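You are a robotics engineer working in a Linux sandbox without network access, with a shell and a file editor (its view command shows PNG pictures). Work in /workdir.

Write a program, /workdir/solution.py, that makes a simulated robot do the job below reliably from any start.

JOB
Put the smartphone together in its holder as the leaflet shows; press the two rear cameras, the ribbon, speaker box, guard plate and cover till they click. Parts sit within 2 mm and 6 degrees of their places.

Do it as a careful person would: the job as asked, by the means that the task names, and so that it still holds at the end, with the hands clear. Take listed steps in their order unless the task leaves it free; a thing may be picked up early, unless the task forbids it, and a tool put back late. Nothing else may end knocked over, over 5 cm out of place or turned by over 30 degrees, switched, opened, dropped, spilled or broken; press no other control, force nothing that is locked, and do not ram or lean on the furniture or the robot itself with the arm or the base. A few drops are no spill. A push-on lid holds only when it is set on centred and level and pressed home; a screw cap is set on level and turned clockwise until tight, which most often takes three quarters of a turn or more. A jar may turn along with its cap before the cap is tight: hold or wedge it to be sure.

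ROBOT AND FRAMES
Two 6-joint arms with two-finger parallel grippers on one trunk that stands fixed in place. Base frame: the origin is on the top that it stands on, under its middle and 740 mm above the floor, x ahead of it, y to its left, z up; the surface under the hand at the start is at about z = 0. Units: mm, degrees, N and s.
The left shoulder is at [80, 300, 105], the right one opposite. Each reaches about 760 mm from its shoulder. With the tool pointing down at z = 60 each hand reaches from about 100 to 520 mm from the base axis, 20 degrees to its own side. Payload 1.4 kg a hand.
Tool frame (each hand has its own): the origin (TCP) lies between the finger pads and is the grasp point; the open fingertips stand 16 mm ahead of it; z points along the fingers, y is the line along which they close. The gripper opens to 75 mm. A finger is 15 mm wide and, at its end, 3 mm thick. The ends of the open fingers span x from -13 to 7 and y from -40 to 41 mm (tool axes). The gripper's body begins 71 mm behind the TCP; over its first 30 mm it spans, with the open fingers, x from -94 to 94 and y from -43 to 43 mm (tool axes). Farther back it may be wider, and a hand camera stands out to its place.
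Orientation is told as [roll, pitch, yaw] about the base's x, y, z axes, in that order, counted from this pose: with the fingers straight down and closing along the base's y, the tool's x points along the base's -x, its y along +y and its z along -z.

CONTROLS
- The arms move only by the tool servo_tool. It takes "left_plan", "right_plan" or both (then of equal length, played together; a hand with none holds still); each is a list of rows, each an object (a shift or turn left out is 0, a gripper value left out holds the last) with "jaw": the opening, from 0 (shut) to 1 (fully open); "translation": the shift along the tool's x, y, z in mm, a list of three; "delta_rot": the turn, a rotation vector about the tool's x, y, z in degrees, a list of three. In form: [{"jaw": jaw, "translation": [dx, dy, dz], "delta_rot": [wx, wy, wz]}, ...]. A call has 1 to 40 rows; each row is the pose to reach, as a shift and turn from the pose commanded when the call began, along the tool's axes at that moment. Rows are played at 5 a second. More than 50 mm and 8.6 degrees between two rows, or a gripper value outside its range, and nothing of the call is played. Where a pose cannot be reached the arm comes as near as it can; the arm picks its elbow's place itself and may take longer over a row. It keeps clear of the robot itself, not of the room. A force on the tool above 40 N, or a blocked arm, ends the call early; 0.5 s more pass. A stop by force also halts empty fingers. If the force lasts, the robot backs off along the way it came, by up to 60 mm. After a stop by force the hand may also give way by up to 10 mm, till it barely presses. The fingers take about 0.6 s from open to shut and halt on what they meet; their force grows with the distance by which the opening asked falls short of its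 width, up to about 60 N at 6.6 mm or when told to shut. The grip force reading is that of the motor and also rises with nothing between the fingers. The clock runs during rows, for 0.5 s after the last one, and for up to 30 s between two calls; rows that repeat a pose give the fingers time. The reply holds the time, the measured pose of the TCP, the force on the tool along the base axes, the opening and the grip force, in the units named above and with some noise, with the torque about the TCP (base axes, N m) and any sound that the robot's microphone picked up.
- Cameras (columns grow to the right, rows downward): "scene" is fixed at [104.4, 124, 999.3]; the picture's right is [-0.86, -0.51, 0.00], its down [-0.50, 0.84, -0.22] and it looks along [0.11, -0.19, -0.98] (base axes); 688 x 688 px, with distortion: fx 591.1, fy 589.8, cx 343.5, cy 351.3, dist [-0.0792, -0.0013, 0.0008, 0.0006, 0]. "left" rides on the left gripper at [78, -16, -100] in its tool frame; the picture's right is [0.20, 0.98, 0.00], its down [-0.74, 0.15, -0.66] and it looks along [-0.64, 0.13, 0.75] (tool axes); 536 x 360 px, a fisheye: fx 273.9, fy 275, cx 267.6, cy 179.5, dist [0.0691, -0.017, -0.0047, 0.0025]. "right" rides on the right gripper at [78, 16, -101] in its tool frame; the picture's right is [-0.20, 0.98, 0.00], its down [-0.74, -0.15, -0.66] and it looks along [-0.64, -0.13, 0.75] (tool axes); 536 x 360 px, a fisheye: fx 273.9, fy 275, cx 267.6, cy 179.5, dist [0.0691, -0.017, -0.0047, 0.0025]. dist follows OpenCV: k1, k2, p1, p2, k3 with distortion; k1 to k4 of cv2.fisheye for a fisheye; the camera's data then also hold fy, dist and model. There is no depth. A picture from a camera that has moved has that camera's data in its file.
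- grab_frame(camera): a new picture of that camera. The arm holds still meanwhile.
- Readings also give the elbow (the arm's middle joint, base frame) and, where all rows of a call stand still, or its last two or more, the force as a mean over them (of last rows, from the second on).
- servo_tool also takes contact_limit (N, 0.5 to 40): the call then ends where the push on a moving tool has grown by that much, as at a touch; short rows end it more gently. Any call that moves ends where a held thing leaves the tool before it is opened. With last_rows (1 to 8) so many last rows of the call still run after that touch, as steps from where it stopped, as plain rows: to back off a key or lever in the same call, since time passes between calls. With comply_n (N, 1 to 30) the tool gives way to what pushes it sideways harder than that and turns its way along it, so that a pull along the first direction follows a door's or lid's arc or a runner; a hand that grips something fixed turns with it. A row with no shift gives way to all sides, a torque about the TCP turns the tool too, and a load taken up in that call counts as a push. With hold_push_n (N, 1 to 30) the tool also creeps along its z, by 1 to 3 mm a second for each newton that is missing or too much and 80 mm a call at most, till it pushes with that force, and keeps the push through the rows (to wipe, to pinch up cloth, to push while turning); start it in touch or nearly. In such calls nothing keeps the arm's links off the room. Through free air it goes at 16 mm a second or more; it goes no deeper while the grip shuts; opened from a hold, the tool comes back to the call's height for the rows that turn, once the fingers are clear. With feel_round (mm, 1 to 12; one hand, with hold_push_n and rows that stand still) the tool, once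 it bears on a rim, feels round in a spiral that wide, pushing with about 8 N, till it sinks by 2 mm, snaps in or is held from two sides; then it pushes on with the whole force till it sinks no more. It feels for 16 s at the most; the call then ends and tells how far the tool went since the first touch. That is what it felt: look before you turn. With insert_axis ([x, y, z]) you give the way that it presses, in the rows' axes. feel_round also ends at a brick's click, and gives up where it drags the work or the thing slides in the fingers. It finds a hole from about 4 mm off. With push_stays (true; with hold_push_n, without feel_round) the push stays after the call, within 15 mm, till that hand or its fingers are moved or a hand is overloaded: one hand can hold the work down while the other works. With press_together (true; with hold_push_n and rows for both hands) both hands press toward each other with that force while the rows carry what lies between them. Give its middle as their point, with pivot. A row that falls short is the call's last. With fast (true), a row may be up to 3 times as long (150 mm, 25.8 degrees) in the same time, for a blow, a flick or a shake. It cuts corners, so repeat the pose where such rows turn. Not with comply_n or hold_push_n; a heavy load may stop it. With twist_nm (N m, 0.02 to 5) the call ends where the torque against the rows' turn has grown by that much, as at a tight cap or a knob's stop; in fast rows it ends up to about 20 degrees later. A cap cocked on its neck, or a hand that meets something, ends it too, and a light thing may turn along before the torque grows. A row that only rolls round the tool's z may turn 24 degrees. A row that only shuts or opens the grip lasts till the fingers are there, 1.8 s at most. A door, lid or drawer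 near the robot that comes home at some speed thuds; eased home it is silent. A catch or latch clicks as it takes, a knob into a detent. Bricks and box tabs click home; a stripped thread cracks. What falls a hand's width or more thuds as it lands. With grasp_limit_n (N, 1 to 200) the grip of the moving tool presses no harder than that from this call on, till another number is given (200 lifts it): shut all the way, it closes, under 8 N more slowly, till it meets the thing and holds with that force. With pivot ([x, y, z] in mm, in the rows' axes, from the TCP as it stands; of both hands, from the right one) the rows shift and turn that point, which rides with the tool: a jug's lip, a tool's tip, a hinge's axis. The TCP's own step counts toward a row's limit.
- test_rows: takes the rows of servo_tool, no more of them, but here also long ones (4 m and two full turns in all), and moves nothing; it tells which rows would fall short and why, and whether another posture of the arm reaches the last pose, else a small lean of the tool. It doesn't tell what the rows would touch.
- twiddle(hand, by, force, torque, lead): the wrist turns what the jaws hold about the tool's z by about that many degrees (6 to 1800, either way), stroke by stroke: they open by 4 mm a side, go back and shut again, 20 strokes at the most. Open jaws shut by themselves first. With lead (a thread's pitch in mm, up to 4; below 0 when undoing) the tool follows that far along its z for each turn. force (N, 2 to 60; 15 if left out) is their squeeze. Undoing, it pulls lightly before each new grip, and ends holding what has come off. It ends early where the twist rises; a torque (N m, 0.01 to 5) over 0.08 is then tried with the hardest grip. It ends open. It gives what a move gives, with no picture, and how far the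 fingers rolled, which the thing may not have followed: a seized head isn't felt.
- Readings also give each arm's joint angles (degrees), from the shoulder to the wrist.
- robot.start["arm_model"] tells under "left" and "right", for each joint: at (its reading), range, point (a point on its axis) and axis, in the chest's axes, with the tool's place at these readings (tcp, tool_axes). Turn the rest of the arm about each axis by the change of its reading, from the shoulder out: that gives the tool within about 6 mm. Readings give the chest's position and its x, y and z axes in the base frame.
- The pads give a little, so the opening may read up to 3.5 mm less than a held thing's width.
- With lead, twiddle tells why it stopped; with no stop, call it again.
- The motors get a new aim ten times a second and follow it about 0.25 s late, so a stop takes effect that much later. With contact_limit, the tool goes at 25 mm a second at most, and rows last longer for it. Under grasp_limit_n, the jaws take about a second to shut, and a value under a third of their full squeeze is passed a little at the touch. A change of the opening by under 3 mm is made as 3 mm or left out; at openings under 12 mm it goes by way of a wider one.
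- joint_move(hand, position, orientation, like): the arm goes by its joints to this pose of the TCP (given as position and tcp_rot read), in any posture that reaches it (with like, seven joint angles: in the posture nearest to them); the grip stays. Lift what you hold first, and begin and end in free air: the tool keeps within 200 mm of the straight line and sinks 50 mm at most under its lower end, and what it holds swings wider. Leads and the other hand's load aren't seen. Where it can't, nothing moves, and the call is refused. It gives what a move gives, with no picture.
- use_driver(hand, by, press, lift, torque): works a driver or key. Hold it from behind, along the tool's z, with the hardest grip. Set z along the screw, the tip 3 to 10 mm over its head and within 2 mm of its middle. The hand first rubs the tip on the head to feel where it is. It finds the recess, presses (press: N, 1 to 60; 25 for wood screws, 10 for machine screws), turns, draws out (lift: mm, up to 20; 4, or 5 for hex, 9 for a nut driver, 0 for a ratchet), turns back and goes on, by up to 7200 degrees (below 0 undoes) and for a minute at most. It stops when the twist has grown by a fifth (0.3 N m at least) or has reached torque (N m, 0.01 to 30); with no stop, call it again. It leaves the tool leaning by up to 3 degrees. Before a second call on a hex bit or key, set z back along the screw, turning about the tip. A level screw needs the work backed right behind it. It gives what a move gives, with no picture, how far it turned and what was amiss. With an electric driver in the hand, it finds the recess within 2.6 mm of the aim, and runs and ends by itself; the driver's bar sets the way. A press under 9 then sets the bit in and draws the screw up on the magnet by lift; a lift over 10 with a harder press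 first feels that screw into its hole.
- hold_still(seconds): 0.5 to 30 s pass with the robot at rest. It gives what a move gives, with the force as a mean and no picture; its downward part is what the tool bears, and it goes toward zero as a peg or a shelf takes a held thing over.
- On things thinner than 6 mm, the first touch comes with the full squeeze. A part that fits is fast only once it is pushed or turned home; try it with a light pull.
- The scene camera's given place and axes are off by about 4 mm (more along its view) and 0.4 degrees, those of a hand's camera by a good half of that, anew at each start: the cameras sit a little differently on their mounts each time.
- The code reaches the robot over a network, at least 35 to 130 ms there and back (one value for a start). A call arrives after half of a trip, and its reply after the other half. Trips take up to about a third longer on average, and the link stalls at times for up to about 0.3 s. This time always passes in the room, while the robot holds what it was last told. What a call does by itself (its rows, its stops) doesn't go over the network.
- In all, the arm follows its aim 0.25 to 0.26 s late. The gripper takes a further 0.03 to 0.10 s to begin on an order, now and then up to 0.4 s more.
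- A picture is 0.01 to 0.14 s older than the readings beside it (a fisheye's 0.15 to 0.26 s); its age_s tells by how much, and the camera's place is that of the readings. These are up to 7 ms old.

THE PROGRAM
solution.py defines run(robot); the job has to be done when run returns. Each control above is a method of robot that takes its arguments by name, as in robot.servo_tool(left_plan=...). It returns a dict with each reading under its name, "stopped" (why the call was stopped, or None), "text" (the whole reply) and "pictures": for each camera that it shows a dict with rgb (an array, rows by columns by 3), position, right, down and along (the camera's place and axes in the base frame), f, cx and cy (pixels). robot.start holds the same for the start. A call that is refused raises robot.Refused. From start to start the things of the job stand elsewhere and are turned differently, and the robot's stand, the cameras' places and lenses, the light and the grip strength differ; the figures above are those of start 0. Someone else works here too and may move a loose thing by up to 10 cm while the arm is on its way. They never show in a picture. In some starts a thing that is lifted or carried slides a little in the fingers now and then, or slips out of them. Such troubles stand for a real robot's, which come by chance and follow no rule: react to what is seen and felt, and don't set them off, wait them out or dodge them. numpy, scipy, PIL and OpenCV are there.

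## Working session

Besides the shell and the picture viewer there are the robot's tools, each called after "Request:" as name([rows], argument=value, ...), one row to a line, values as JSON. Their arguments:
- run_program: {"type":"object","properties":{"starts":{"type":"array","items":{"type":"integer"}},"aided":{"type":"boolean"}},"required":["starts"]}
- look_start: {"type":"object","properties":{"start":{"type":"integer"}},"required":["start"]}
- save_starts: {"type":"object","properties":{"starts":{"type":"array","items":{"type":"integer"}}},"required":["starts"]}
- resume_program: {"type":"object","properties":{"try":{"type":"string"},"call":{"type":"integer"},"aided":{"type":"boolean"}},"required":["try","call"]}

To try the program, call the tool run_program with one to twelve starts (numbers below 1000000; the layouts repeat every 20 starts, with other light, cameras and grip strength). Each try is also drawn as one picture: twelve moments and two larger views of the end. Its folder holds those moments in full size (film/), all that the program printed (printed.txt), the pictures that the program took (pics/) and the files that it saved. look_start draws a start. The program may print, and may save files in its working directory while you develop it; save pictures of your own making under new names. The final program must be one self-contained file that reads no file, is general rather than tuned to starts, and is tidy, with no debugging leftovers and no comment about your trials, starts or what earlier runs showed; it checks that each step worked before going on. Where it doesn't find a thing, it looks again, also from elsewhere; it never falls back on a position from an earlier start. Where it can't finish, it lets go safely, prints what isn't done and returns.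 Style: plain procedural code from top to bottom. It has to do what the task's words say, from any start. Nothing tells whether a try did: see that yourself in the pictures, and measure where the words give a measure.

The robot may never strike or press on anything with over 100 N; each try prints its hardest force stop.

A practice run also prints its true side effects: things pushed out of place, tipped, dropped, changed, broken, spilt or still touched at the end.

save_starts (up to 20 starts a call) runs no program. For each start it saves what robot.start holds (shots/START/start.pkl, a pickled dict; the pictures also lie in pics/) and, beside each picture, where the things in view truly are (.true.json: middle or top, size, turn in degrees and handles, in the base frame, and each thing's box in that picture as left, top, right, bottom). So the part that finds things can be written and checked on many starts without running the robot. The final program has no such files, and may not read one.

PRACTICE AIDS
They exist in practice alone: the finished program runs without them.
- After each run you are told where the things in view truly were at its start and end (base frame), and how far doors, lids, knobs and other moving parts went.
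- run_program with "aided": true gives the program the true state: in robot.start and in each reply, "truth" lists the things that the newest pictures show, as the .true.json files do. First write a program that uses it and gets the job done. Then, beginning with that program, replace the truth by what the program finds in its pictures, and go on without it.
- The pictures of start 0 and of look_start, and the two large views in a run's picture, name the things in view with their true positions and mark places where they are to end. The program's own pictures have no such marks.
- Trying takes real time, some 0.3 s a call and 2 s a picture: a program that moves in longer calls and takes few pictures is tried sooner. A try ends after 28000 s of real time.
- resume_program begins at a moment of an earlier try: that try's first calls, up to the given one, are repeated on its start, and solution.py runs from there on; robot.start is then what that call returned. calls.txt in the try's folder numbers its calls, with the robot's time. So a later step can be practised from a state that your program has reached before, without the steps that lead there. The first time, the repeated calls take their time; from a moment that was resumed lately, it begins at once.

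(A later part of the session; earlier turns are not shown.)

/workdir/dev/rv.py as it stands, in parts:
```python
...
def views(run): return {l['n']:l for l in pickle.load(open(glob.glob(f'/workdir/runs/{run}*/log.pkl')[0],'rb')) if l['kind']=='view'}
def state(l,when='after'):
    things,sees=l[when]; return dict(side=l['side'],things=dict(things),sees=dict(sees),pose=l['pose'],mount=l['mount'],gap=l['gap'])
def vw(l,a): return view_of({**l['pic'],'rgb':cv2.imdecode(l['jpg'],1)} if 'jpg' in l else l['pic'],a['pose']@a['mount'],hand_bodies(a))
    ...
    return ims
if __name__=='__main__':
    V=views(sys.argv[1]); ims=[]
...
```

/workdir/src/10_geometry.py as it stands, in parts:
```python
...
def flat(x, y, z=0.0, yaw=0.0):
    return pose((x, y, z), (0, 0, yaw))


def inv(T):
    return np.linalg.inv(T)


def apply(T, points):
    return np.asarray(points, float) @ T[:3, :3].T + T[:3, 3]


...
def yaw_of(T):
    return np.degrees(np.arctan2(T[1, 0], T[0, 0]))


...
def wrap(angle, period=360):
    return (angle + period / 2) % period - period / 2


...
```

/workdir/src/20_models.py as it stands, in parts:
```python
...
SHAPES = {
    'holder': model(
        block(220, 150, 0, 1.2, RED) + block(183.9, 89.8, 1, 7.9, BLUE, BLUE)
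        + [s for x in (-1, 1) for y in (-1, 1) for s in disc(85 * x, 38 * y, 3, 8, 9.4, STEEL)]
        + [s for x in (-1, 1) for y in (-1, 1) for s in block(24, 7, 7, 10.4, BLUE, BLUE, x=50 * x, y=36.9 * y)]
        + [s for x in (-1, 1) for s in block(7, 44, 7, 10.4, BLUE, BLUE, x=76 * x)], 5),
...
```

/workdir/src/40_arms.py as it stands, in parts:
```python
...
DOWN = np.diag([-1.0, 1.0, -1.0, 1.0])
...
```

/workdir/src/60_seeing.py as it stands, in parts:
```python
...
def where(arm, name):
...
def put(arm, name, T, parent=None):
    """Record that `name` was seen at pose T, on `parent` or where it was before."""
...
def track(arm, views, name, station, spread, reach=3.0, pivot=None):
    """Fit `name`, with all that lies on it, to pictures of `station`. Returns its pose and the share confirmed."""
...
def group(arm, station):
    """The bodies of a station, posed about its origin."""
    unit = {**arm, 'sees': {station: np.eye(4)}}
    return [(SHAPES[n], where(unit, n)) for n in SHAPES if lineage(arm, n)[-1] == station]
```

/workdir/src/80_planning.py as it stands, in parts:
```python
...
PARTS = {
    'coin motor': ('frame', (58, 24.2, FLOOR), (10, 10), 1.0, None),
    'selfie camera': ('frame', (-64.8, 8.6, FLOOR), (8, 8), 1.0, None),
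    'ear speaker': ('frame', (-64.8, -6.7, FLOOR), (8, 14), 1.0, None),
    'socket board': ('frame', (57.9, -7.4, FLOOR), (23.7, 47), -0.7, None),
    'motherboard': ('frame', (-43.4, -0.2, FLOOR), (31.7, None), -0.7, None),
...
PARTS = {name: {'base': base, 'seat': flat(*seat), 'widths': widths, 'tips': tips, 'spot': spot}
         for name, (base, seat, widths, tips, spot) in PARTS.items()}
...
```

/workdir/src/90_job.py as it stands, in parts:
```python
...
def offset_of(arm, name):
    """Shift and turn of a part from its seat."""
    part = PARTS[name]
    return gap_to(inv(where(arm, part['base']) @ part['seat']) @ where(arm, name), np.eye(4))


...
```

```bash
cd /workdir; cat runs/025_start3/trace.txt; echo; cat runs/025_start1/trace.txt
```

```text
[3] fingers 0.88
[6] fingers 0.99
[9]    sight small rest 12 0.95
[9]    sight small rest 12 0.26
[9]    sight small rest 12 0.26
[9]    sight small rest 12 0.95
[9] recognise small rest [211. 102.   0.] [220.11  92.27   0.81  -1.67  -1.82 -55.64]
[14]    sight holder 12 0.98
[14]    sight holder 12 0.59
[14]    sight holder 12 0.59
[14]    sight holder 12 0.98
[14] recognise holder [ 282. -141.    0.] [ 293.66 -144.58    2.13   -0.98   -0.88  -91.52]
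[19]    sight large rest 12 0.22
[19]    sight large rest 12 0.25
[19]    sight large rest 12 0.25
[19]    sight large rest 12 0.30
[19] recognise large rest [211. 102.   0.] None
[23]    sight large rest 12 0.93
[23]    sight large rest 12 0.29
[23]    sight large rest 12 0.29
[23]    sight large rest 12 0.93
[23] recognise large rest [ 266. -415.    0.] [ 272.79 -418.2    -0.01   -2.36    0.34 -101.22]
[23] == coin motor
[23]   plan right (90, 0, 0) frame
[31]   brought [ 0.89 -0.2  -0.02 -0.16  0.04  0.03] calls 4
[35]   held 0.48 [-0.17  0.74 -0.01  0.07 -0.06 -0.  ] gap 8.5
[39]   held 0.77 [-0.3   0.68 -0.02 -0.   -0.11 -0.  ] gap 8.5
[41]   brought [-0.09  0.27 -0.29  0.1   0.09 -0.09] calls 2
[47]   examined 0.56 [-0.03  0.14  0.06 -1.73  2.5  -0.02] TRUE tilt 0 z [11.0, 14.0] yaw 0.0
[47] == selfie camera
[47]   plan right (180, 0, 0) frame
[59]   brought [-0.29  0.18  0.25  0.19 -0.2   0.05] calls 8
[63]   held 0.96 [-1.09 -0.    0.09 -0.05  0.22 -0.04] gap 7.0
[67]   held 0.93 [-1.23  0.    0.1  -0.14  0.28 -0.11] gap 7.0
[73]   brought [ 0.01 -0.11 -0.06 -0.02 -0.26 -0.88] calls 6
[79]   examined 0.89 [-0.09  0.12  0.16 -0.41 -3.76 -1.93] TRUE tilt 0 z [11.0, 14.0] yaw -1.0
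[79] == ear speaker
[79]   plan left (90, 0, 0) frame
[89]   brought [-0.45 -0.    0.   -0.13  0.15  0.07] calls 4
[93]   held 0.95 [ 0.08 -0.07  0.24 -0.14  0.07 -0.1 ] gap 6.7
[97]   held 0.93 [ 0.07 -0.06  0.24  0.05  0.12 -0.26] gap 6.7
[101]   brought [ 0.26 -0.1   0.38 -0.25 -0.44 -0.01] calls 4
[107]   examined 0.91 [ 0.16 -0.3   0.51 -1.62 -8.76  0.28] TRUE tilt 0 z [11.0, 14.0] yaw 1.0
[107] == socket board
[107]   plan right (180, 0, 0) frame
[115]   brought [ 0.49  0.06 -0.01 -0.37  0.01 -0.18] calls 2
[119]   held 0.68 [-0.64  0.1   0.2  -0.67 -0.22 -0.48] gap 45.8
[123]   held 0.52 [-0.6   0.18  0.2  -0.84 -0.08 -0.54] gap 45.8
[129]   brought [ 0.17 -0.21  0.34 -0.17 -0.26 -0.03] calls 6
[135]   examined 0.92 [ 0.07 -0.07 -0.28  1.71  0.83  0.49] TRUE tilt 0 z [11.0, 14.0] yaw 0.0
[135] == motherboard
[135]   plan left (90, 0, 0) frame
[147]   brought [ 0.17 -0.2  -0.4   0.01  0.03 -0.11] calls 6
[151]   held 0.92 [ 0.07  0.12 -0.22  0.17  0.67 -0.38] gap 30.6
[155]   held 0.78 [ 0.12  0.14 -0.22  0.8   0.63 -0.49] gap 30.6
[167]   brought [-0.01 -0.2   1.   -0.35  0.05  0.09] calls 12
[173]   examined 0.95 [-0.19 -0.15 -0.08  0.4  -0.7   0.19] TRUE tilt 0 z [11.0, 14.0] yaw 0.0
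[173] == small camera
[173]   plan right (180, 0, 0) frame
[183]   brought [ 0.42  0.64  0.51  0.07 -0.08 -0.14] calls 4
[187]   held 0.36 [-0.31 -0.06  0.23 -0.01  0.05 -0.02] gap 9.0
[191]   held 0.44 [-0.38 -0.08  0.24  0.03  0.02 -0.  ] gap 9.0
[193]   brought [-0.11  0.27 -0.31  0.06  0.28 -0.14] calls 2
[199]   examined 0.63 [-0.17 -1.48  1.85 -5.94  0.77  0.86] TRUE tilt 0 z [13.0, 19.0] yaw 0.0
[207]    >> heard: snap
[208]   pressed True right [-0.66  0.45  1.07 -0.12  0.11  0.15]
[213]   examined 0.45 [-0.28 -1.45  1.7  -6.46 -2.45  0.8 ] TRUE tilt 0 z [11.0, 18.0] yaw 0.0
[213] == large camera
[213]   plan right (180, 0, 0) frame
[225]   brought [ 0.12  0.8  -0.24 -0.09 -0.01  0.17] calls 8
[229]   held 0.57 [-1.26 -0.16 -0.24 -0.18 -0.04 -0.07] gap 12.2
[233]   held 0.67 [-1.17  0.   -0.23 -0.23  0.06  0.01] gap 12.2
[245]   brought [ 0.14  0.15 -0.6   0.08 -0.2   0.03] calls 12
[251]   examined 0.79 [ 0.03  0.25  1.58  1.    0.14 -0.47] TRUE tilt 0 z [13.0, 20.0] yaw 0.0
[259]    >> heard: snap
[260]   pressed True right [-0.63  0.92  0.69 -0.1  -0.05 -0.03]
[265]   examined 0.81 [ 0.18  0.52  0.09  4.24 -1.21  0.31] TRUE tilt 0 z [11.0, 19.0] yaw 0.0
[265] == pouch battery
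[265]   plan right (90, 0, 0) frame
[271]   brought [ 0.9   0.29 -0.32  0.18  0.11  0.14] calls 2
[275]   held 0.78 [-0.14  0.95 -0.33  0.21  0.05  0.19] gap 68.2
[279]   held 0.81 [-0.1   0.96 -0.29  0.53 -0.15  0.19] gap 68.2
[283]   brought [ 0.05 -0.09  0.08  0.02 -0.1  -0.31] calls 4
[289]   examined 0.90 [-0.   -0.16 -0.04  0.07 -0.15  0.24] TRUE tilt 0 z [11.0, 16.0] yaw 0.0
[289] == link ribbon
[289]   plan right (0, 0, 12) frame
[297]   brought [-0.03  0.9   0.55  0.06 -0.01 -0.01] calls 4
[301]   held 0.60 [-0.77  0.01  0.98  0.04  0.27 -0.16] gap 8.8
[305]   held 0.68 [-0.84 -0.1   0.98  0.15  0.25 -0.11] gap 8.8
[319]   brought [ 0.01 -0.09 -0.17  0.19 -0.02 -0.04] calls 14
[325]   examined 0.93 [ 0.03  0.16  1.07  0.26  0.26 -0.07] TRUE tilt 0 z [15.0, 18.0] yaw 0.0
[333]    >> heard: snap
[334]   pressed True right [-0.33  0.9   0.77 -0.31  0.1  -0.11]
[339]   examined 0.97 [-0.09  0.08  0.05  1.11 -0.31 -0.11] TRUE tilt 0 z [14.0, 16.0] yaw 0.0
[339] == guard plate
[339]   plan left (90, 0, 0) frame
[347]   brought [-0.32 -0.31 -0.09 -0.02 -0.13 -0.05] calls 2
[351]   held 0.87 [ 0.11 -0.36 -0.13  0.17  0.28  0.17] gap 30.7
[355]   held 0.76 [ 0.12 -0.36 -0.14  0.09  0.16  0.24] gap 30.7
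[359]   brought [ 0.01 -0.28  0.56 -0.19  0.07 -0.04] calls 4
[365]   examined 0.78 [ 0.08  0.03  1.19 -0.09  0.1  -0.01] TRUE tilt 0 z [16.0, 18.0] yaw 0.0
[375]    >> heard: snap
[376]   pressed True right [-0.52  0.05  0.77 -0.1   0.12  0.08]
[381]   examined 0.75 [ 0.07 -0.02  0.59 -0.8  -0.3   0.01] TRUE tilt 0 z [15.0, 17.0] yaw 0.0
[381] == speaker box
[381]   plan right (90, 0, 0) frame
[389]   brought [ 0.42  0.8   0.18  0.1  -0.15  0.2 ] calls 4
[393]   held 0.99 [ 0.02  0.64 -0.26  0.83 -1.48  0.01] gap 22.7
[397]   held 0.85 [ 0.05  0.67 -0.22  0.95 -2.06 -0.02] gap 22.7
[403]   brought [ 0.13  0.1  -0.31  0.02 -0.02  0.1 ] calls 6
[409]   examined 0.72 [-0.01  0.29  1.25 -0.06  0.54 -0.67] TRUE tilt 0 z [16.0, 18.0] yaw -1.0
[417]    >> heard: snap
[418]   pressed True right [ 1.14  0.79  0.4  -0.33 -0.12 -0.14]
[423]   examined 0.62 [ 0.11 -0.07  0.1  -0.32  0.5  -0.52] TRUE tilt 0 z [15.0, 17.0] yaw -1.0
[423] == finger reader
[423]   plan right (180, 0, 0) guard plate
[429]   brought [ 0.77 -0.02  0.1  -0.03 -0.02 -0.09] calls 2
[433]   held 0.60 [-0.14 -0.27 -0.02 -0.1  -0.08  0.  ] gap 12.0
[437]   held 0.58 [ 0.08 -0.09 -0.03 -0.15 -0.2   0.  ] gap 12.0
[457]   brought [-0.02  0.14 -0.22 -0.1  -0.39 -0.93] calls 20
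[463]   examined 0.81 [-0.49 -0.45 -0.14 -6.13 -1.86 -0.05] TRUE tilt 0 z [16.0, 19.0] yaw -13.0
[468]    sight rear cover 12 1.00
[468]    sight rear cover 12 0.61
[468]    sight rear cover 12 0.61
[468]    sight rear cover 12 1.00
[468] recognise rear cover [ 408. -168.    0.] [ 416.67 -173.17    1.34   -0.94    1.17   82.53]
[468] == rear cover
[468]   plan right (180, 0, 0) frame
[478]   brought [-0.42  0.34  0.5   0.16 -0.2  -0.  ] calls 6
[482]   held 0.82 [ 0.52 -0.04  0.1  -0.22 -0.26 -0.05] gap 68.3
[486]   held 0.77 [ 0.44 -0.01  0.15  0.06 -0.5  -0.05] gap 68.3
[490]   brought [ 0.45  0.4  -0.64  0.24  0.18 -0.03] calls 4
[496]   examined 0.86 [ 0.09 -0.04  0.2   0.12  0.02 -0.  ] TRUE tilt 0 z [13.0, 21.0] yaw 0.0
[505]    >> heard: snap
[506]   pressed True right [-0.5   0.1   0.42 -0.08  0.33 -0.12]
[511]   examined 0.89 [-0.23  0.03 -0.32 -0.24 -0.02 -0.1 ] TRUE tilt 0 z [11.0, 20.0] yaw 0.0

[3] fingers 0.96
[6] fingers 0.99
[9]    sight small rest 12 0.97
[9]    sight small rest 12 0.31
[9]    sight small rest 12 0.23
[9]    sight small rest 12 0.97
[9] recognise small rest [320. 210.   0.] [312.65 210.41   0.33  -1.94   3.01 -89.96]
[14]    sight holder 12 0.97
[14]    sight holder 12 0.57
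[14]    sight holder 12 0.57
[14]    sight holder 12 0.97
[14] recognise holder [300. -36.   0.] [292.65 -29.02   3.61   2.58   1.14 -88.06]
[19]    sight large rest 12 0.93
[19]    sight large rest 12 0.29
[19]    sight large rest 12 0.21
[19]    sight large rest 12 0.93
[19] recognise large rest [ 315. -292.    0.] [ 312.82 -294.63   -0.71    1.86   -1.09  -85.67]
[19] == coin motor
[19]   plan right (90, 0, 0) frame
[25]   brought [ 0.2  -0.17 -0.33 -0.04 -0.03  0.  ] calls 2
[29]   held 0.40 [-0.29  0.27 -0.26  0.22 -0.11 -0.  ] gap 8.9
[33]   held 0.63 [-0.31  0.5  -0.24  0.28 -0.21 -0.  ] gap 8.9
[39]   brought [-0.14  0.03 -0.68 -0.25 -0.08 -0.66] calls 6
[45]   examined 0.69 [ 0.19 -0.13 -0.35 -3.04 -1.43  0.08] TRUE tilt 0 z [11.0, 14.0] yaw 1.0
[45] == selfie camera
[45]   plan left (0, 0, 0) frame
[55]   brought [-0.61 -0.15 -0.32  0.19  0.06  0.03] calls 4
[59]   held 0.93 [ 1.23  0.   -0.09 -0.12  0.68  0.09] gap 7.3
[63]   held 0.89 [ 1.37  0.   -0.09 -0.28  0.9   0.21] gap 7.3
[67]   brought [ 0.04  0.01 -0.08  0.17 -0.03 -0.15] calls 4
[73]   examined 0.97 [ 1.32 -0.05 -0.49 -5.92 -7.06 -1.68] TRUE tilt 0 z [11.0, 14.0] yaw 0.0
[73] == ear speaker
[73]   plan left (0, 0, 0) frame
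[79]   brought [-0.02  0.23 -0.34 -0.08  0.17  0.09] calls 2
[83]   held 0.94 [ 0.9   0.03 -0.14  0.7   0.51 -0.56] gap 13.2
[87]   held 0.88 [ 0.94 -0.02 -0.15  1.28  0.78 -0.99] gap 13.2
[93]   brought [ 0.06 -0.09  0.68 -0.02  0.07  0.46] calls 6
[99]   examined 0.74 [  0.04  -0.24   0.82  -0.21 -11.7    0.45] TRUE tilt 0 z [11.0, 14.0] yaw 1.0
[99] == socket board
[99]   plan right (180, 0, 0) frame
[109]   brought [ 0.4   0.03  0.5   0.18 -0.01 -0.15] calls 4
[111]    sight large rest 2 0.55
[113]   held 0.68 [-0.8   0.02  0.91 -0.59 -0.32 -0.43] gap 45.9
[117]   held 0.56 [-0.67  0.04  0.91 -0.88  0.16 -0.6 ] gap 45.9
[127]   brought [ 0.04  0.3   0.05  0.09 -0.15 -0.02] calls 10
[133]   examined 0.96 [ 0.18  0.24 -0.46  1.31  2.89 -0.74] TRUE tilt 0 z [11.0, 14.0] yaw -1.0
[133] == motherboard
[133]   plan left (90, 0, 0) frame
[141]   brought [ 0.47  0.32 -0.35 -0.05 -0.25  0.13] calls 2
[145]   held 0.91 [-0.    0.66 -0.32  0.53 -0.86 -0.16] gap 30.7
[149]   held 0.76 [ 0.06  0.68 -0.33  1.32 -1.78 -0.42] gap 30.7
[153]   brought [-0.28  0.14  0.41 -0.23  0.19  0.05] calls 4
[159]   examined 0.92 [ 0.1  -0.18  0.28  0.53  0.28 -0.29] TRUE tilt 0 z [11.0, 14.0] yaw 0.0
[159] == small camera
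[159]   plan left (90, 0, 0) frame
[167]   brought [-0.2  -0.1   0.16  0.15  0.03 -0.42] calls 4
[171]   held 0.39 [ 0.05 -0.24  0.2  -0.08 -0.03  0.02] gap 9.2
[175]   held 0.33 [ 0.05 -0.19  0.2   0.13 -0.05  0.04] gap 9.2
[177]   brought [-0.04 -0.11  0.46 -0.08 -0.11  0.01] calls 2
[183]   examined 0.69 [-0.18  0.29  1.18  2.01 -0.33 -1.02] TRUE tilt 0 z [13.0, 19.0] yaw -1.0
[191]    >> heard: snap
[192]   pressed True left [ 0.46  0.05  0.49  0.49 -0.11  0.13]
[197]   examined 0.52 [-0.3   0.65 -0.01  4.74  1.76  2.51] TRUE tilt 0 z [11.0, 18.0] yaw -1.0
[197] == large camera
[197]   plan left (0, 0, 0) frame
[205]   brought [ 0.42 -0.49 -0.08 -0.07 -0.06 -0.14] calls 4
[209]   held 0.53 [ 0.41 -0.3   0.42 -0.08 -0.04  0.22] gap 12.2
[213]   held 0.57 [ 0.35 -0.27  0.43 -0.07 -0.11  0.3 ] gap 12.2
[221]   brought [ 0.07 -0.23  0.4  -0.29  0.08 -0.71] calls 8
[227]   examined 0.78 [ 0.31  0.02  1.23  0.52 -2.83  0.42] TRUE tilt 0 z [13.0, 20.0] yaw 0.0
[235]    >> heard: snap
[236]   pressed True left [-0.04 -0.15 -0.04  0.24 -0.1  -0.21]
[241]   examined 0.93 [ 0.44  0.58 -0.08  3.98 -4.2  -0.55] TRUE tilt 0 z [11.0, 19.0] yaw 1.0
[241] == pouch battery
[241]   plan right (180, 0, 0) frame
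[253]   brought [-0.45 -0.16  0.08 -0.02  0.15 -0.  ] calls 6
[257]   held 0.67 [ 0.01 -0.08  0.25  0.47  0.13  0.  ] gap 55.1
[261]   held 0.79 [ 0.25 -0.06  0.31  0.6   0.25 -0.03] gap 55.1
[273]   brought [ 0.26 -0.16  0.37  0.08 -0.3  -0.01] calls 12
[279]   examined 0.85 [-0.04 -0.13  0.16  0.13 -0.03 -0.08] TRUE tilt 0 z [11.0, 16.0] yaw 0.0
[279] == link ribbon
[279]   plan right (180, 0, 0) frame
[285]   brought [ 0.09  0.09 -0.15 -0.03  0.19 -0.36] calls 2
[289]   held 0.23 [-0.09  0.5   0.89 -0.14 -0.07  0.31] gap 7.3
[293]   held 0.13 [ 0.13  0.41  0.89 -0.14  0.1   0.52] gap 7.3
[299]   brought [ 0.1   0.12 -0.32  0.2   0.11  0.17] calls 6
[305]   examined 0.18 [-2.13  0.38 -0.88  1.19  1.96  0.47] TRUE tilt 0 z [9.0, 12.0] yaw 2.0
[317]   pressed False right [-0.31 -0.13 -0.86  0.07 -0.06  0.05]
[322]   examined 0.18 [-2.23  1.39 -0.88  0.22  2.41 -0.14] TRUE tilt 0 z [9.0, 12.0] yaw 2.0
[322] == guard plate
[322]   plan left (90, 0, 0) frame
[332]   brought [ 0.13  0.71  0.13 -0.01 -0.03 -0.03] calls 4
[336]   held 0.95 [-0.01  0.57  0.26  0.37 -1.31  0.78] gap 31.0
[337]    >> stopped in row 9 (left hand): the held thing left the tool; the commanded pose is now the measured one
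[337]   !! play RuntimeError('stopped in row 9 (left hand): the held thing left the tool; the commanded pose is now the measured one')
```

```bash
cd /workdir && python dev/rv.py 025_start1 ribbon:283,285,287,289:16 selfie:55,57,59,63,73:10 && python - <<'E'
import sys; sys.path.insert(0,'/workdir/dev')
from rv import *
V=views('025_start3')
for n,l in V.items():
    if l['tag']=='finger reader': t=l['truth']['finger reader']; print(n,t['centre'],t['yaw'],t['tilt'],'tool yaw %.1f'%yaw_of(l['pose']@DOWN),l['gap'])
print(t)
E
```

```text
425 [238.0, 49.0, 12.0] -60.0 0 tool yaw 118.6 28.3
427 [238.0, 49.0, 12.0] -60.0 0 tool yaw 119.0 28.3
429 [238.0, 49.0, 12.0] -60.0 0 tool yaw 118.8 28.3
431 [238.0, 49.0, 13.0] -60.0 4 tool yaw 118.8 12.0
433 [237.0, 47.0, 23.0] -60.0 3 tool yaw 118.7 12.0
435 [299.0, -94.0, 47.0] -91.0 2 tool yaw 87.7 12.0
437 [293.0, -91.0, 30.0] -90.0 3 tool yaw 88.4 12.0
439 [293.0, -92.0, 22.0] -90.0 3 tool yaw 88.8 12.0
441 [293.0, -91.0, 22.0] -90.0 3 tool yaw 88.4 12.0
443 [292.0, -92.0, 22.0] -91.0 3 tool yaw 88.2 12.0
445 [293.0, -91.0, 22.0] -90.0 3 tool yaw 88.4 12.0
447 [293.0, -91.0, 22.0] -90.0 3 tool yaw 88.3 12.0
449 [292.0, -92.0, 22.0] -90.0 3 tool yaw 88.4 12.0
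451 [293.0, -91.0, 22.0] -90.0 3 tool yaw 88.7 12.0
453 [292.0, -92.0, 22.0] -90.0 3 tool yaw 88.3 12.0
455 [293.0, -92.0, 22.0] -90.0 3 tool yaw 88.5 12.0
457 [293.0, -91.0, 22.0] -89.0 3 tool yaw 89.5 12.0
461 [292.0, -90.0, 17.0] -103.0 0 tool yaw 89.5 74.9
463 [292.0, -90.0, 17.0] -103.0 0 tool yaw 19.7 74.9
468 [292.0, -90.0, 17.0] -103.0 0 tool yaw 21.7 74.9
{'name': 'finger reader', 'centre': [292.0, -90.0, 17.0], 'size': [13.0, 13.0, 3.0], 'yaw': -103.0, 'tilt': 0, 'foot_top_z': [16.0, 19.0]}
```

View /tmp/v.png

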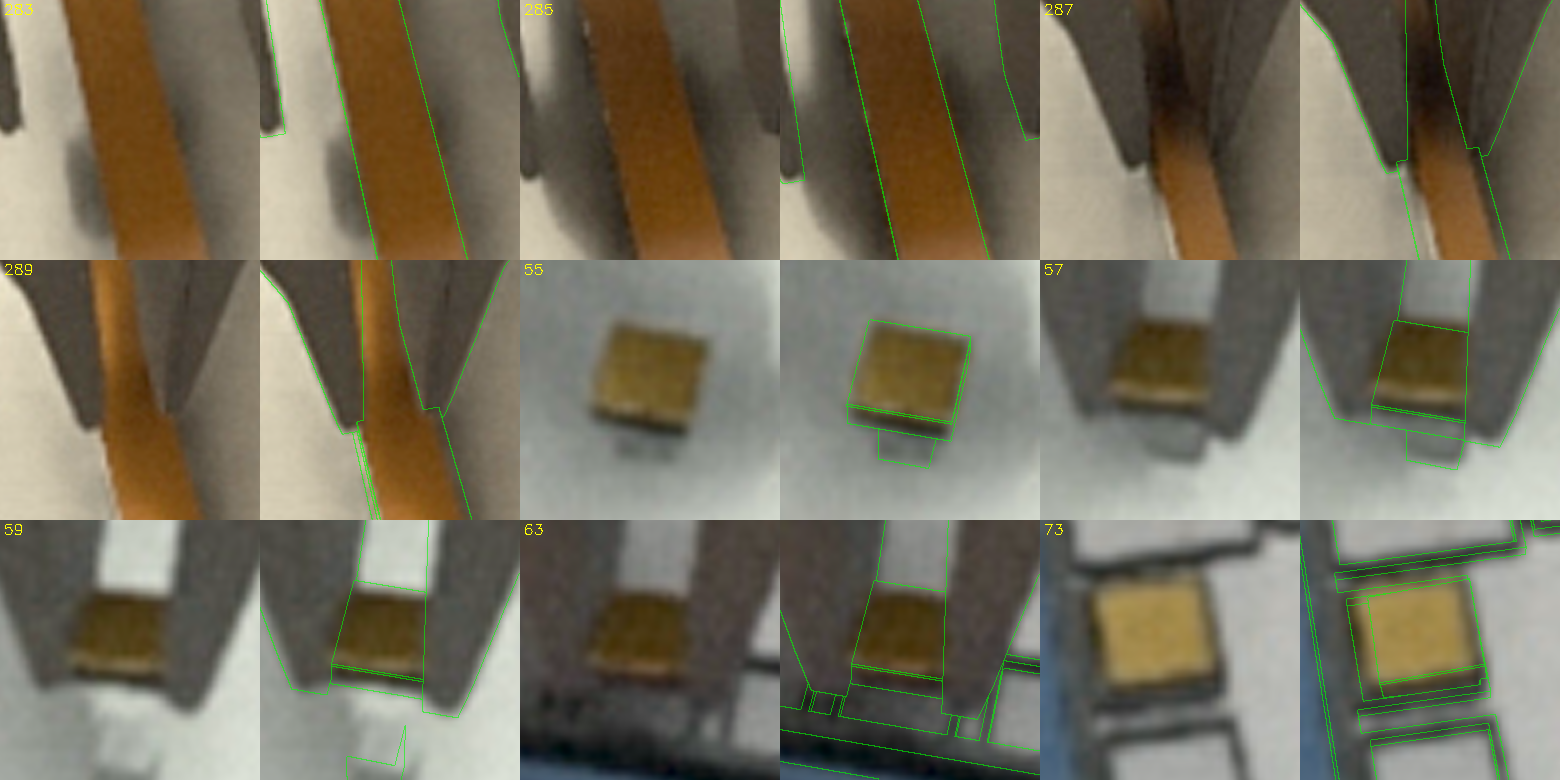

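```bash
cd /workdir && ls -l --time-style=full-iso runs/025_start1 runs/025_start3 runs/024_start0 solution.py | cut -c24-; tail -5 runs/025_start3/calls.txt; ls -l --time-style=full-iso runs/025_start3/pics | sed -n '2,6p;200,204p' | cut -c24-; grep -n -A3 "ribbon'\|'guard plate': model\|'socket board': model\|'speaker box': model" dev/models_old.py | cut -c1-220; du -sh runs/025*
```

```text
t 60666 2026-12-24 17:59:06.020102053 +0000 solution.py



t   2361 1970-01-01 00:00:00.000000000 +0000 calls.txt
t   4096 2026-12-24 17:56:10.260067992 +0000 film
t 956319 1970-01-01 00:00:00.000000000 +0000 film.png
t   7753 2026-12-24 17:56:01.041187889 +0000 log.pkl
t  44938 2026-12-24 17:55:58.901008396 +0000 near.pkl
t   4096 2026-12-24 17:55:04.275243582 +0000 pics
t   1646 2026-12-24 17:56:01.041187889 +0000 printed.txt
t  54540 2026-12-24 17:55:03.934648023 +0000 solution.py



t     7573 1970-01-01 00:00:00.000000000 +0000 calls.txt
t     4096 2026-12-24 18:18:29.828116952 +0000 film
t  1236393 1970-01-01 00:00:00.000000000 +0000 film.png
t 12423726 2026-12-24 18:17:45.832115344 +0000 log.pkl
t    12288 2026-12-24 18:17:38.826493865 +0000 pics
t     1541 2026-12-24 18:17:45.836115345 +0000 printed.txt
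t    60666 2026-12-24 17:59:46.397832816 +0000 solution.py
t     7498 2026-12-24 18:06:34.166266142 +0000 state_133.pkl
t     7504 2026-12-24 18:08:10.769145934 +0000 state_159.pkl
t     7073 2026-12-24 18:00:47.666338315 +0000 state_19.pkl
t     7497 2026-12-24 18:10:34.961299889 +0000 state_197.pkl
t     7505 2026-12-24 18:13:08.974837509 +0000 state_241.pkl
t     7513 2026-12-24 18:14:39.168338563 +0000 state_279.pkl
t     7513 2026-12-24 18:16:50.692113329 +0000 state_322.pkl
t     7290 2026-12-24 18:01:54.069536707 +0000 state_45.pkl
t     7498 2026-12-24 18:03:08.608083283 +0000 state_73.pkl
t     7499 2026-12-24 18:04:31.537729831 +0000 state_99.pkl
t     5301 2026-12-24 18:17:45.817622118 +0000 trace.txt



t    11623 1970-01-01 00:00:00.000000000 +0000 calls.txt
t     4096 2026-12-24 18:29:48.820141769 +0000 film
t  1189161 1970-01-01 00:00:00.000000000 +0000 film.png
t 18348457 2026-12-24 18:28:50.032139620 +0000 log.pkl
t    20480 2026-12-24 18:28:41.911597282 +0000 pics
t       39 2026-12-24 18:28:50.032139620 +0000 printed.txt
t    60666 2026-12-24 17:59:43.355079118 +0000 solution.py
t     7497 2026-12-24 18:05:06.979945908 +0000 state_107.pkl
t     7497 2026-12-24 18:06:52.956613562 +0000 state_135.pkl
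t     7505 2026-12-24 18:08:58.546993206 +0000 state_173.pkl
t     7505 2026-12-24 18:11:42.179791723 +0000 state_213.pkl
t     7073 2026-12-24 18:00:57.133302540 +0000 state_23.pkl
t     7512 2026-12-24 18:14:07.074806556 +0000 state_265.pkl
t     7513 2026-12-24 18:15:04.880454751 +0000 state_289.pkl
t     7513 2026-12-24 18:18:09.084435731 +0000 state_339.pkl
t     7513 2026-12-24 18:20:55.258846656 +0000 state_381.pkl
t     7513 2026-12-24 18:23:32.418451499 +0000 state_423.pkl
t     7851 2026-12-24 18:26:12.509396787 +0000 state_468.pkl
t     7290 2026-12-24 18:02:00.882562211 +0000 state_47.pkl
t     7289 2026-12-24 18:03:26.623507360 +0000 state_79.pkl
t     7475 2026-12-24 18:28:42.152139332 +0000 trace.txt
509 764.6 s grab_frame
510 768.3 s servo_tool
511 768.4 s grab_frame
512 773.2 s servo_tool
513 774.0 s joint_move
t    272 1970-01-01 00:00:00.000000000 +0000 000_left.json
t 263173 1970-01-01 00:00:00.000000000 +0000 000_left.png
t    272 1970-01-01 00:00:00.000000000 +0000 000_right.json
t 223896 1970-01-01 00:00:00.000000000 +0000 000_right.png
t    274 1970-01-01 00:00:00.000000000 +0000 000_scene.json
t    273 1970-01-01 00:00:00.000000000 +0000 258_right.json
t 227569 1970-01-01 00:00:00.000000000 +0000 258_right.png
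t    274 1970-01-01 00:00:00.000000000 +0000 260_right.json
t 227375 1970-01-01 00:00:00.000000000 +0000 260_right.png
t    271 1970-01-01 00:00:00.000000000 +0000 262_right.json
32:    'socket board': model(
33-        prism(clipped(23.5, 47.0, 3.1, 1), 0, 0.6, GREEN)
34-        + box(-11.3, -4.0, 4.4, 12.5, 0, 2.2, BLACK) + box(4.5, 12.0, 3.1, 11.4, 0, 2.8, STEEL)
35-        + block(4.5, 10.3, 0, 1.7, BLACK, x=-7.1, y=-12.7) + block(1.3, 9.4, 1, 1.8, GOLD, x=-7.1, y=-12.7), 2),
--
48:    'link ribbon': model(
49-        block(80, 10.1, 1, 1.8, (180, 115, 60))
50-        + [s for x in (-1, 1) for s in block(5.8, 11.2, 0, 2.2, WHITE, BLACK, x=42.6 * x)], 2),
51:    'guard plate': model(
52-        prism(clipped(31.9, 45.6, 4.4, 0), 0, 0.8, SLATE)
53-        + box(-11.1, 12.1, -18.2, -5.0, 0, 1.0, COPPER) + pocket(4.0, 8.0, 14.2, 14.2, 0.8, 0, 2.2, BLACK), 2),
54:    'speaker box': model(
55-        prism(clipped(23.5, 42.8, 4.5, 2), 0, 1.6, (48, 47, 45)) + box(-6.6, 7.5, 1.9, 17.0, 1, 2.0, STEEL)
56-        + [s for x in (-1, 1) for s in disc(7.0 * x, -17.1, 1.6, 1, 2.0, GOLD)], 2),
57-    'finger reader': model(disc(0, 0, 6.3, 0, 2.1, STEEL) + disc(0, 0, 5.8, 1, 2.4, WHITE), 1),
--
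69:    'link ribbon': ('large rest', (0.0, -85.2, 9), (54.0, 6.5)),
70-    'speaker box': ('large rest', (38.3, -14.9, 11), (14.0, 26.0)),
71-    'selfie camera': ('small rest', (0.1, -14.9, 11), (5.0, 5.0)),
72-    'ear speaker': ('small rest', (-55.1, -14.9, 11), (5.0, 8.5)),
55M	runs/025_start1
76M	runs/025_start3
```

```bash
cd /workdir && cat > dev/hb.py <<'E'
"""held bias: truth minus estimate of the held part at the holder, in tool axes"""
import sys; sys.path.insert(0,'/workdir/dev')
from rv import *
def centre(name):
    P=np.concatenate([np.concatenate(s['rims']) for s in SHAPES[name]['solids']]); return (P.min(0)+P.max(0))/2,P[:,2].max()
allr={}
for run in sys.argv[1:]:
  for d in sorted(glob.glob(f'/workdir/runs/{run}*')):
    if not glob.glob(d+'/log.pkl'): continue
    V=views(d.split('/')[-1]+'/../'+d.split('/')[-1]) if False else {l['n']:l for l in pickle.load(open(d+'/log.pkl','rb')) if l['kind']=='view'}
    rows={}; seated={}
    for n,l in V.items():
        if not l['truth'] or 'smartphone frame' not in l['truth'] or l['tag'] is None or 'after' not in l: continue
        a=state(l); name=l['tag']; t=l['truth'].get(name); f=l['truth']['smartphone frame']
        if t is None or 'holder' not in a['sees']: continue
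        F=flat(*f['centre'][:2],0,f['yaw']); c,top=centre(name)
        if name in a['things'] and a['things'][name][0]==a['side'] and np.linalg.norm(a['pose'][:2,3]-a['sees']['holder'][:2,3])<90 and a['pose'][2,3]-a['sees']['holder'][2,3]<50:
            E=inv(where(a,'frame'))@where(a,name); e=apply(inv(F),t['centre'])-apply(E,c)
            tool=inv(where(a,'frame'))@a['pose']
            rows.setdefault(name,[]).append(np.r_[e,yaw_of(tool@DOWN),t['tilt'],wrap(t['yaw']-f['yaw']-yaw_of(E))])
    print(d)
    for name,r in rows.items(): print('  %-14s'%name,len(r),np.mean(r,0))
E
python dev/hb.py 025
```

```text
/workdir/runs/025_start1
  coin motor     4 [ 0.52 -0.17  0.91 90.28  8.    0.22]
  selfie camera  3 [-1.15 -0.47  2.43 -0.04  8.    0.83]
  ear speaker    4 [-1.14  0.16  1.81  0.7   3.    0.8 ]
  socket board   6 [  -0.03   -0.19    1.37 -179.5     1.      0.1 ]
  motherboard    3 [-0.54 -0.36  0.86 90.43  1.    0.  ]
  small camera   2 [-0.4   0.77  0.16 89.96  0.   -1.  ]
  large camera   5 [ 0.38  0.36  0.02  0.07  1.   -0.37]
  pouch battery  7 [  0.59   0.22   0.5  -25.76   0.43  -0.06]
  link ribbon    4 [250.22 -48.32 -11.34 179.41   0.     2.07]
/workdir/runs/025_start3
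  coin motor     2 [ 0.13  0.07  0.31 89.99  0.    0.01]
  selfie camera  4 [ 1.12 -0.    1.89  0.18  2.   -0.07]
  ear speaker    3 [-0.16 -0.08  1.24 90.25  3.67  0.01]
  socket board   4 [   0.19   -0.17    1.58 -179.64    1.      0.19]
  motherboard    7 [ 0.02 -0.21  1.1  90.5   1.86  0.14]
  small camera   2 [   0.19    0.47    0.52 -179.86    2.     -0.14]
  large camera   7 [ 0.2  -0.39  0.85 76.92  2.    0.07]
  pouch battery  3 [ 0.35 -0.32  0.73 89.78  0.67  0.37]
  link ribbon    8 [-0.06  0.11  0.68  0.06  6.25  0.02]
  guard plate    3 [ 0.   -0.44  0.28 89.76  0.33 -0.  ]
  speaker box    4 [ 0.09 -0.69  1.49 89.92  1.    0.12]
  finger reader  11 [ 1.17 -0.48  0.69 81.77  3.    0.05]
  rear cover     3 [  0.3   -0.36   0.6  -60.     0.67   0.05]
```

```bash
cd /workdir && cat > dev/ex.py <<'E'
import sys,re; sys.path.insert(0,'/workdir/dev')
from rv import *
def exams(d):
    V={l['n']:l for l in pickle.load(open(d+'/log.pkl','rb')) if l['kind']=='view'}
    for line in open(d+'/trace.txt'):
        m=re.match(r'\[(\d+)\]\s+examined',line)
        if m:
            n=int(m.group(1)); l2,l1=V[n],V[n-2]; name=l2['tag']; a2,a1=state(l2),state(l1)
            v2,v1=vw(l2,a2),vw(l1,a1); v1['camera']=where(a2,'frame')@inv(where(a1,'frame'))@v1['camera']
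            a2['things'][name]=(PARTS[name]['base'],PARTS[name]['seat'])
            yield n,name,a2,[v1,v2],line[line.index('TRUE'):].strip() if 'TRUE' in line else ''
if __name__=='__main__':
  for d in sorted(sum([glob.glob(f'/workdir/runs/{r}*') for r in sys.argv[1:]],[])):
    print(d)
    for n,name,a,vs,tr in exams(d):
        out=''
        for spread in ((1,1,0.01,0.01,0.01,3),(1,1,1,0.01,0.01,3)):
            b={**a,'things':dict(a['things'])}
            T,sh=track(b,vs,name,'holder',spread,4); put(b,name,T); o=offset_of(b,name); out+=' %.2f %-28s'%(sh,o[[0,1,2,5]])
        print('%4d %-14s'%(n,name),out,tr)
E
python dev/ex.py 025
```

```text
/workdir/runs/025_start1
  45 coin motor      0.53 [ 0.06 -0.16 -0.    0.  ]    0.61 [ 0.07  0.04 -0.43  0.  ]    TRUE tilt 0 z [11.0, 14.0] yaw 1.0
  73 selfie camera   0.84 [ 0.63  0.22 -0.    0.76]    0.81 [ 0.76  0.31 -0.47  0.53]    TRUE tilt 0 z [11.0, 14.0] yaw 0.0
  99 ear speaker     0.83 [-0.25  0.03  0.    0.39]    0.82 [-0.32 -0.09  0.41  0.14]    TRUE tilt 0 z [11.0, 14.0] yaw 1.0
 133 socket board    0.91 [ 0.33  0.24 -0.   -0.5 ]    0.93 [ 0.24  0.37 -0.44 -0.57]    TRUE tilt 0 z [11.0, 14.0] yaw -1.0
 159 motherboard     0.90 [ 0.14 -0.11  0.   -0.41]    0.88 [ 0.14 -0.24  0.34 -0.31]    TRUE tilt 0 z [11.0, 14.0] yaw 0.0
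 183 small camera    0.66 [ 0.16  0.74  0.   -1.49]    0.64 [-0.18  0.11  1.27 -0.81]    TRUE tilt 0 z [13.0, 19.0] yaw -1.0
 197 small camera    0.50 [-0.07  0.07  0.   -0.38]    0.46 [-0.86 -1.03  1.67  0.84]    TRUE tilt 0 z [11.0, 18.0] yaw -1.0
 227 large camera    0.65 [0.36 0.17 0.   0.15]        0.75 [ 0.04 -0.04  1.34  0.61]    TRUE tilt 0 z [13.0, 20.0] yaw 0.0
 241 large camera    0.80 [ 0.    0.19 -0.    0.2 ]    0.80 [ 0.01  0.2  -0.02  0.31]    TRUE tilt 0 z [11.0, 19.0] yaw 1.0
 279 pouch battery   0.92 [-0.08 -0.09  0.   -0.04]    0.87 [-0.04 -0.14  0.16 -0.06]    TRUE tilt 0 z [11.0, 16.0] yaw 0.0
 305 link ribbon     0.09 [-1.56 -0.15  0.   -0.38]    0.25 [-2.06  0.61 -2.06  0.  ]    TRUE tilt 0 z [9.0, 12.0] yaw 2.0
 322 link ribbon     0.06 [-1.69 -0.18  0.   -0.13]    0.25 [-2.11  0.57 -2.23  0.14]    TRUE tilt 0 z [9.0, 12.0] yaw 2.0
/workdir/runs/025_start3
  47 coin motor      0.46 [-0.01  0.11  0.    0.  ]    0.58 [0.09 0.08 0.07 0.  ]        TRUE tilt 0 z [11.0, 14.0] yaw 0.0
  79 selfie camera   0.89 [-0.33  0.19  0.   -1.26]    0.90 [-0.29  0.15  0.12 -1.96]    TRUE tilt 0 z [11.0, 14.0] yaw -1.0
 107 ear speaker     0.86 [-0.16 -0.03  0.    0.36]    0.89 [-0.15 -0.14  0.28  0.34]    TRUE tilt 0 z [11.0, 14.0] yaw 1.0
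 135 socket board    0.91 [ 0.17 -0.04 -0.    0.73]    0.88 [ 0.09  0.05 -0.32  0.73]    TRUE tilt 0 z [11.0, 14.0] yaw 0.0
 173 motherboard     0.95 [-0.17 -0.19 -0.    0.33]    0.94 [-0.19 -0.15 -0.1   0.31]    TRUE tilt 0 z [11.0, 14.0] yaw 0.0
 199 small camera    0.53 [-0.97  0.36  0.    0.29]    0.47 [ 0.61 -1.42  3.06 -1.48]    TRUE tilt 0 z [13.0, 19.0] yaw 0.0
 213 small camera    0.44 [-0.09  0.03 -0.    0.36]    0.41 [-0.05  0.05 -0.05  0.18]    TRUE tilt 0 z [11.0, 18.0] yaw 0.0
 251 large camera    0.57 [-0.4   0.42  0.   -0.59]    0.78 [ 0.05  0.17  1.6  -0.32]    TRUE tilt 0 z [13.0, 20.0] yaw 0.0
 265 large camera    0.73 [0.05 0.16 0.   0.01]        0.75 [0.06 0.1  0.14 0.17]        TRUE tilt 0 z [11.0, 19.0] yaw 0.0
 289 pouch battery   0.92 [ 0.   -0.17 -0.    0.28]    0.92 [-0.   -0.15 -0.05  0.28]    TRUE tilt 0 z [11.0, 16.0] yaw 0.0
 325 link ribbon     0.83 [ 0.15  0.26  0.01 -0.05]    0.92 [ 0.02  0.16  1.04 -0.11]    TRUE tilt 0 z [15.0, 18.0] yaw 0.0
 339 link ribbon     0.97 [-0.07  0.08  0.    0.03]    0.97 [-0.06  0.05  0.08  0.02]    TRUE tilt 0 z [14.0, 16.0] yaw 0.0
 365 guard plate     0.61 [0.27 0.53 0.01 0.42]        0.77 [ 0.08  0.02  1.19 -0.  ]    TRUE tilt 0 z [16.0, 18.0] yaw 0.0
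 381 guard plate     0.77 [-0.08  0.21  0.   -0.27]    0.74 [ 0.03  0.03  0.47 -0.13]    TRUE tilt 0 z [15.0, 17.0] yaw 0.0
 409 speaker box     0.60 [ 0.32  0.69  0.   -0.83]    0.71 [ 0.01  0.29  1.26 -0.67]    TRUE tilt 0 z [16.0, 18.0] yaw -1.0
 423 speaker box     0.61 [ 0.15 -0.02  0.   -0.5 ]    0.62 [ 0.12 -0.05  0.1  -0.49]    TRUE tilt 0 z [15.0, 17.0] yaw -1.0
 463 finger reader   0.80 [-0.42 -0.34 -0.    0.01]    0.81 [-0.7  -0.26 -0.56  0.  ]    TRUE tilt 0 z [16.0, 19.0] yaw -13.0
 496 rear cover      0.84 [-0.06  0.01  0.   -0.01]    0.85 [ 0.07 -0.06  0.23 -0.01]    TRUE tilt 0 z [13.0, 21.0] yaw 0.0
 511 rear cover      0.84 [-0.03 -0.02 -0.   -0.05]    0.89 [-0.2   0.07 -0.38 -0.09]    TRUE tilt 0 z [11.0, 20.0] yaw 0.0
```

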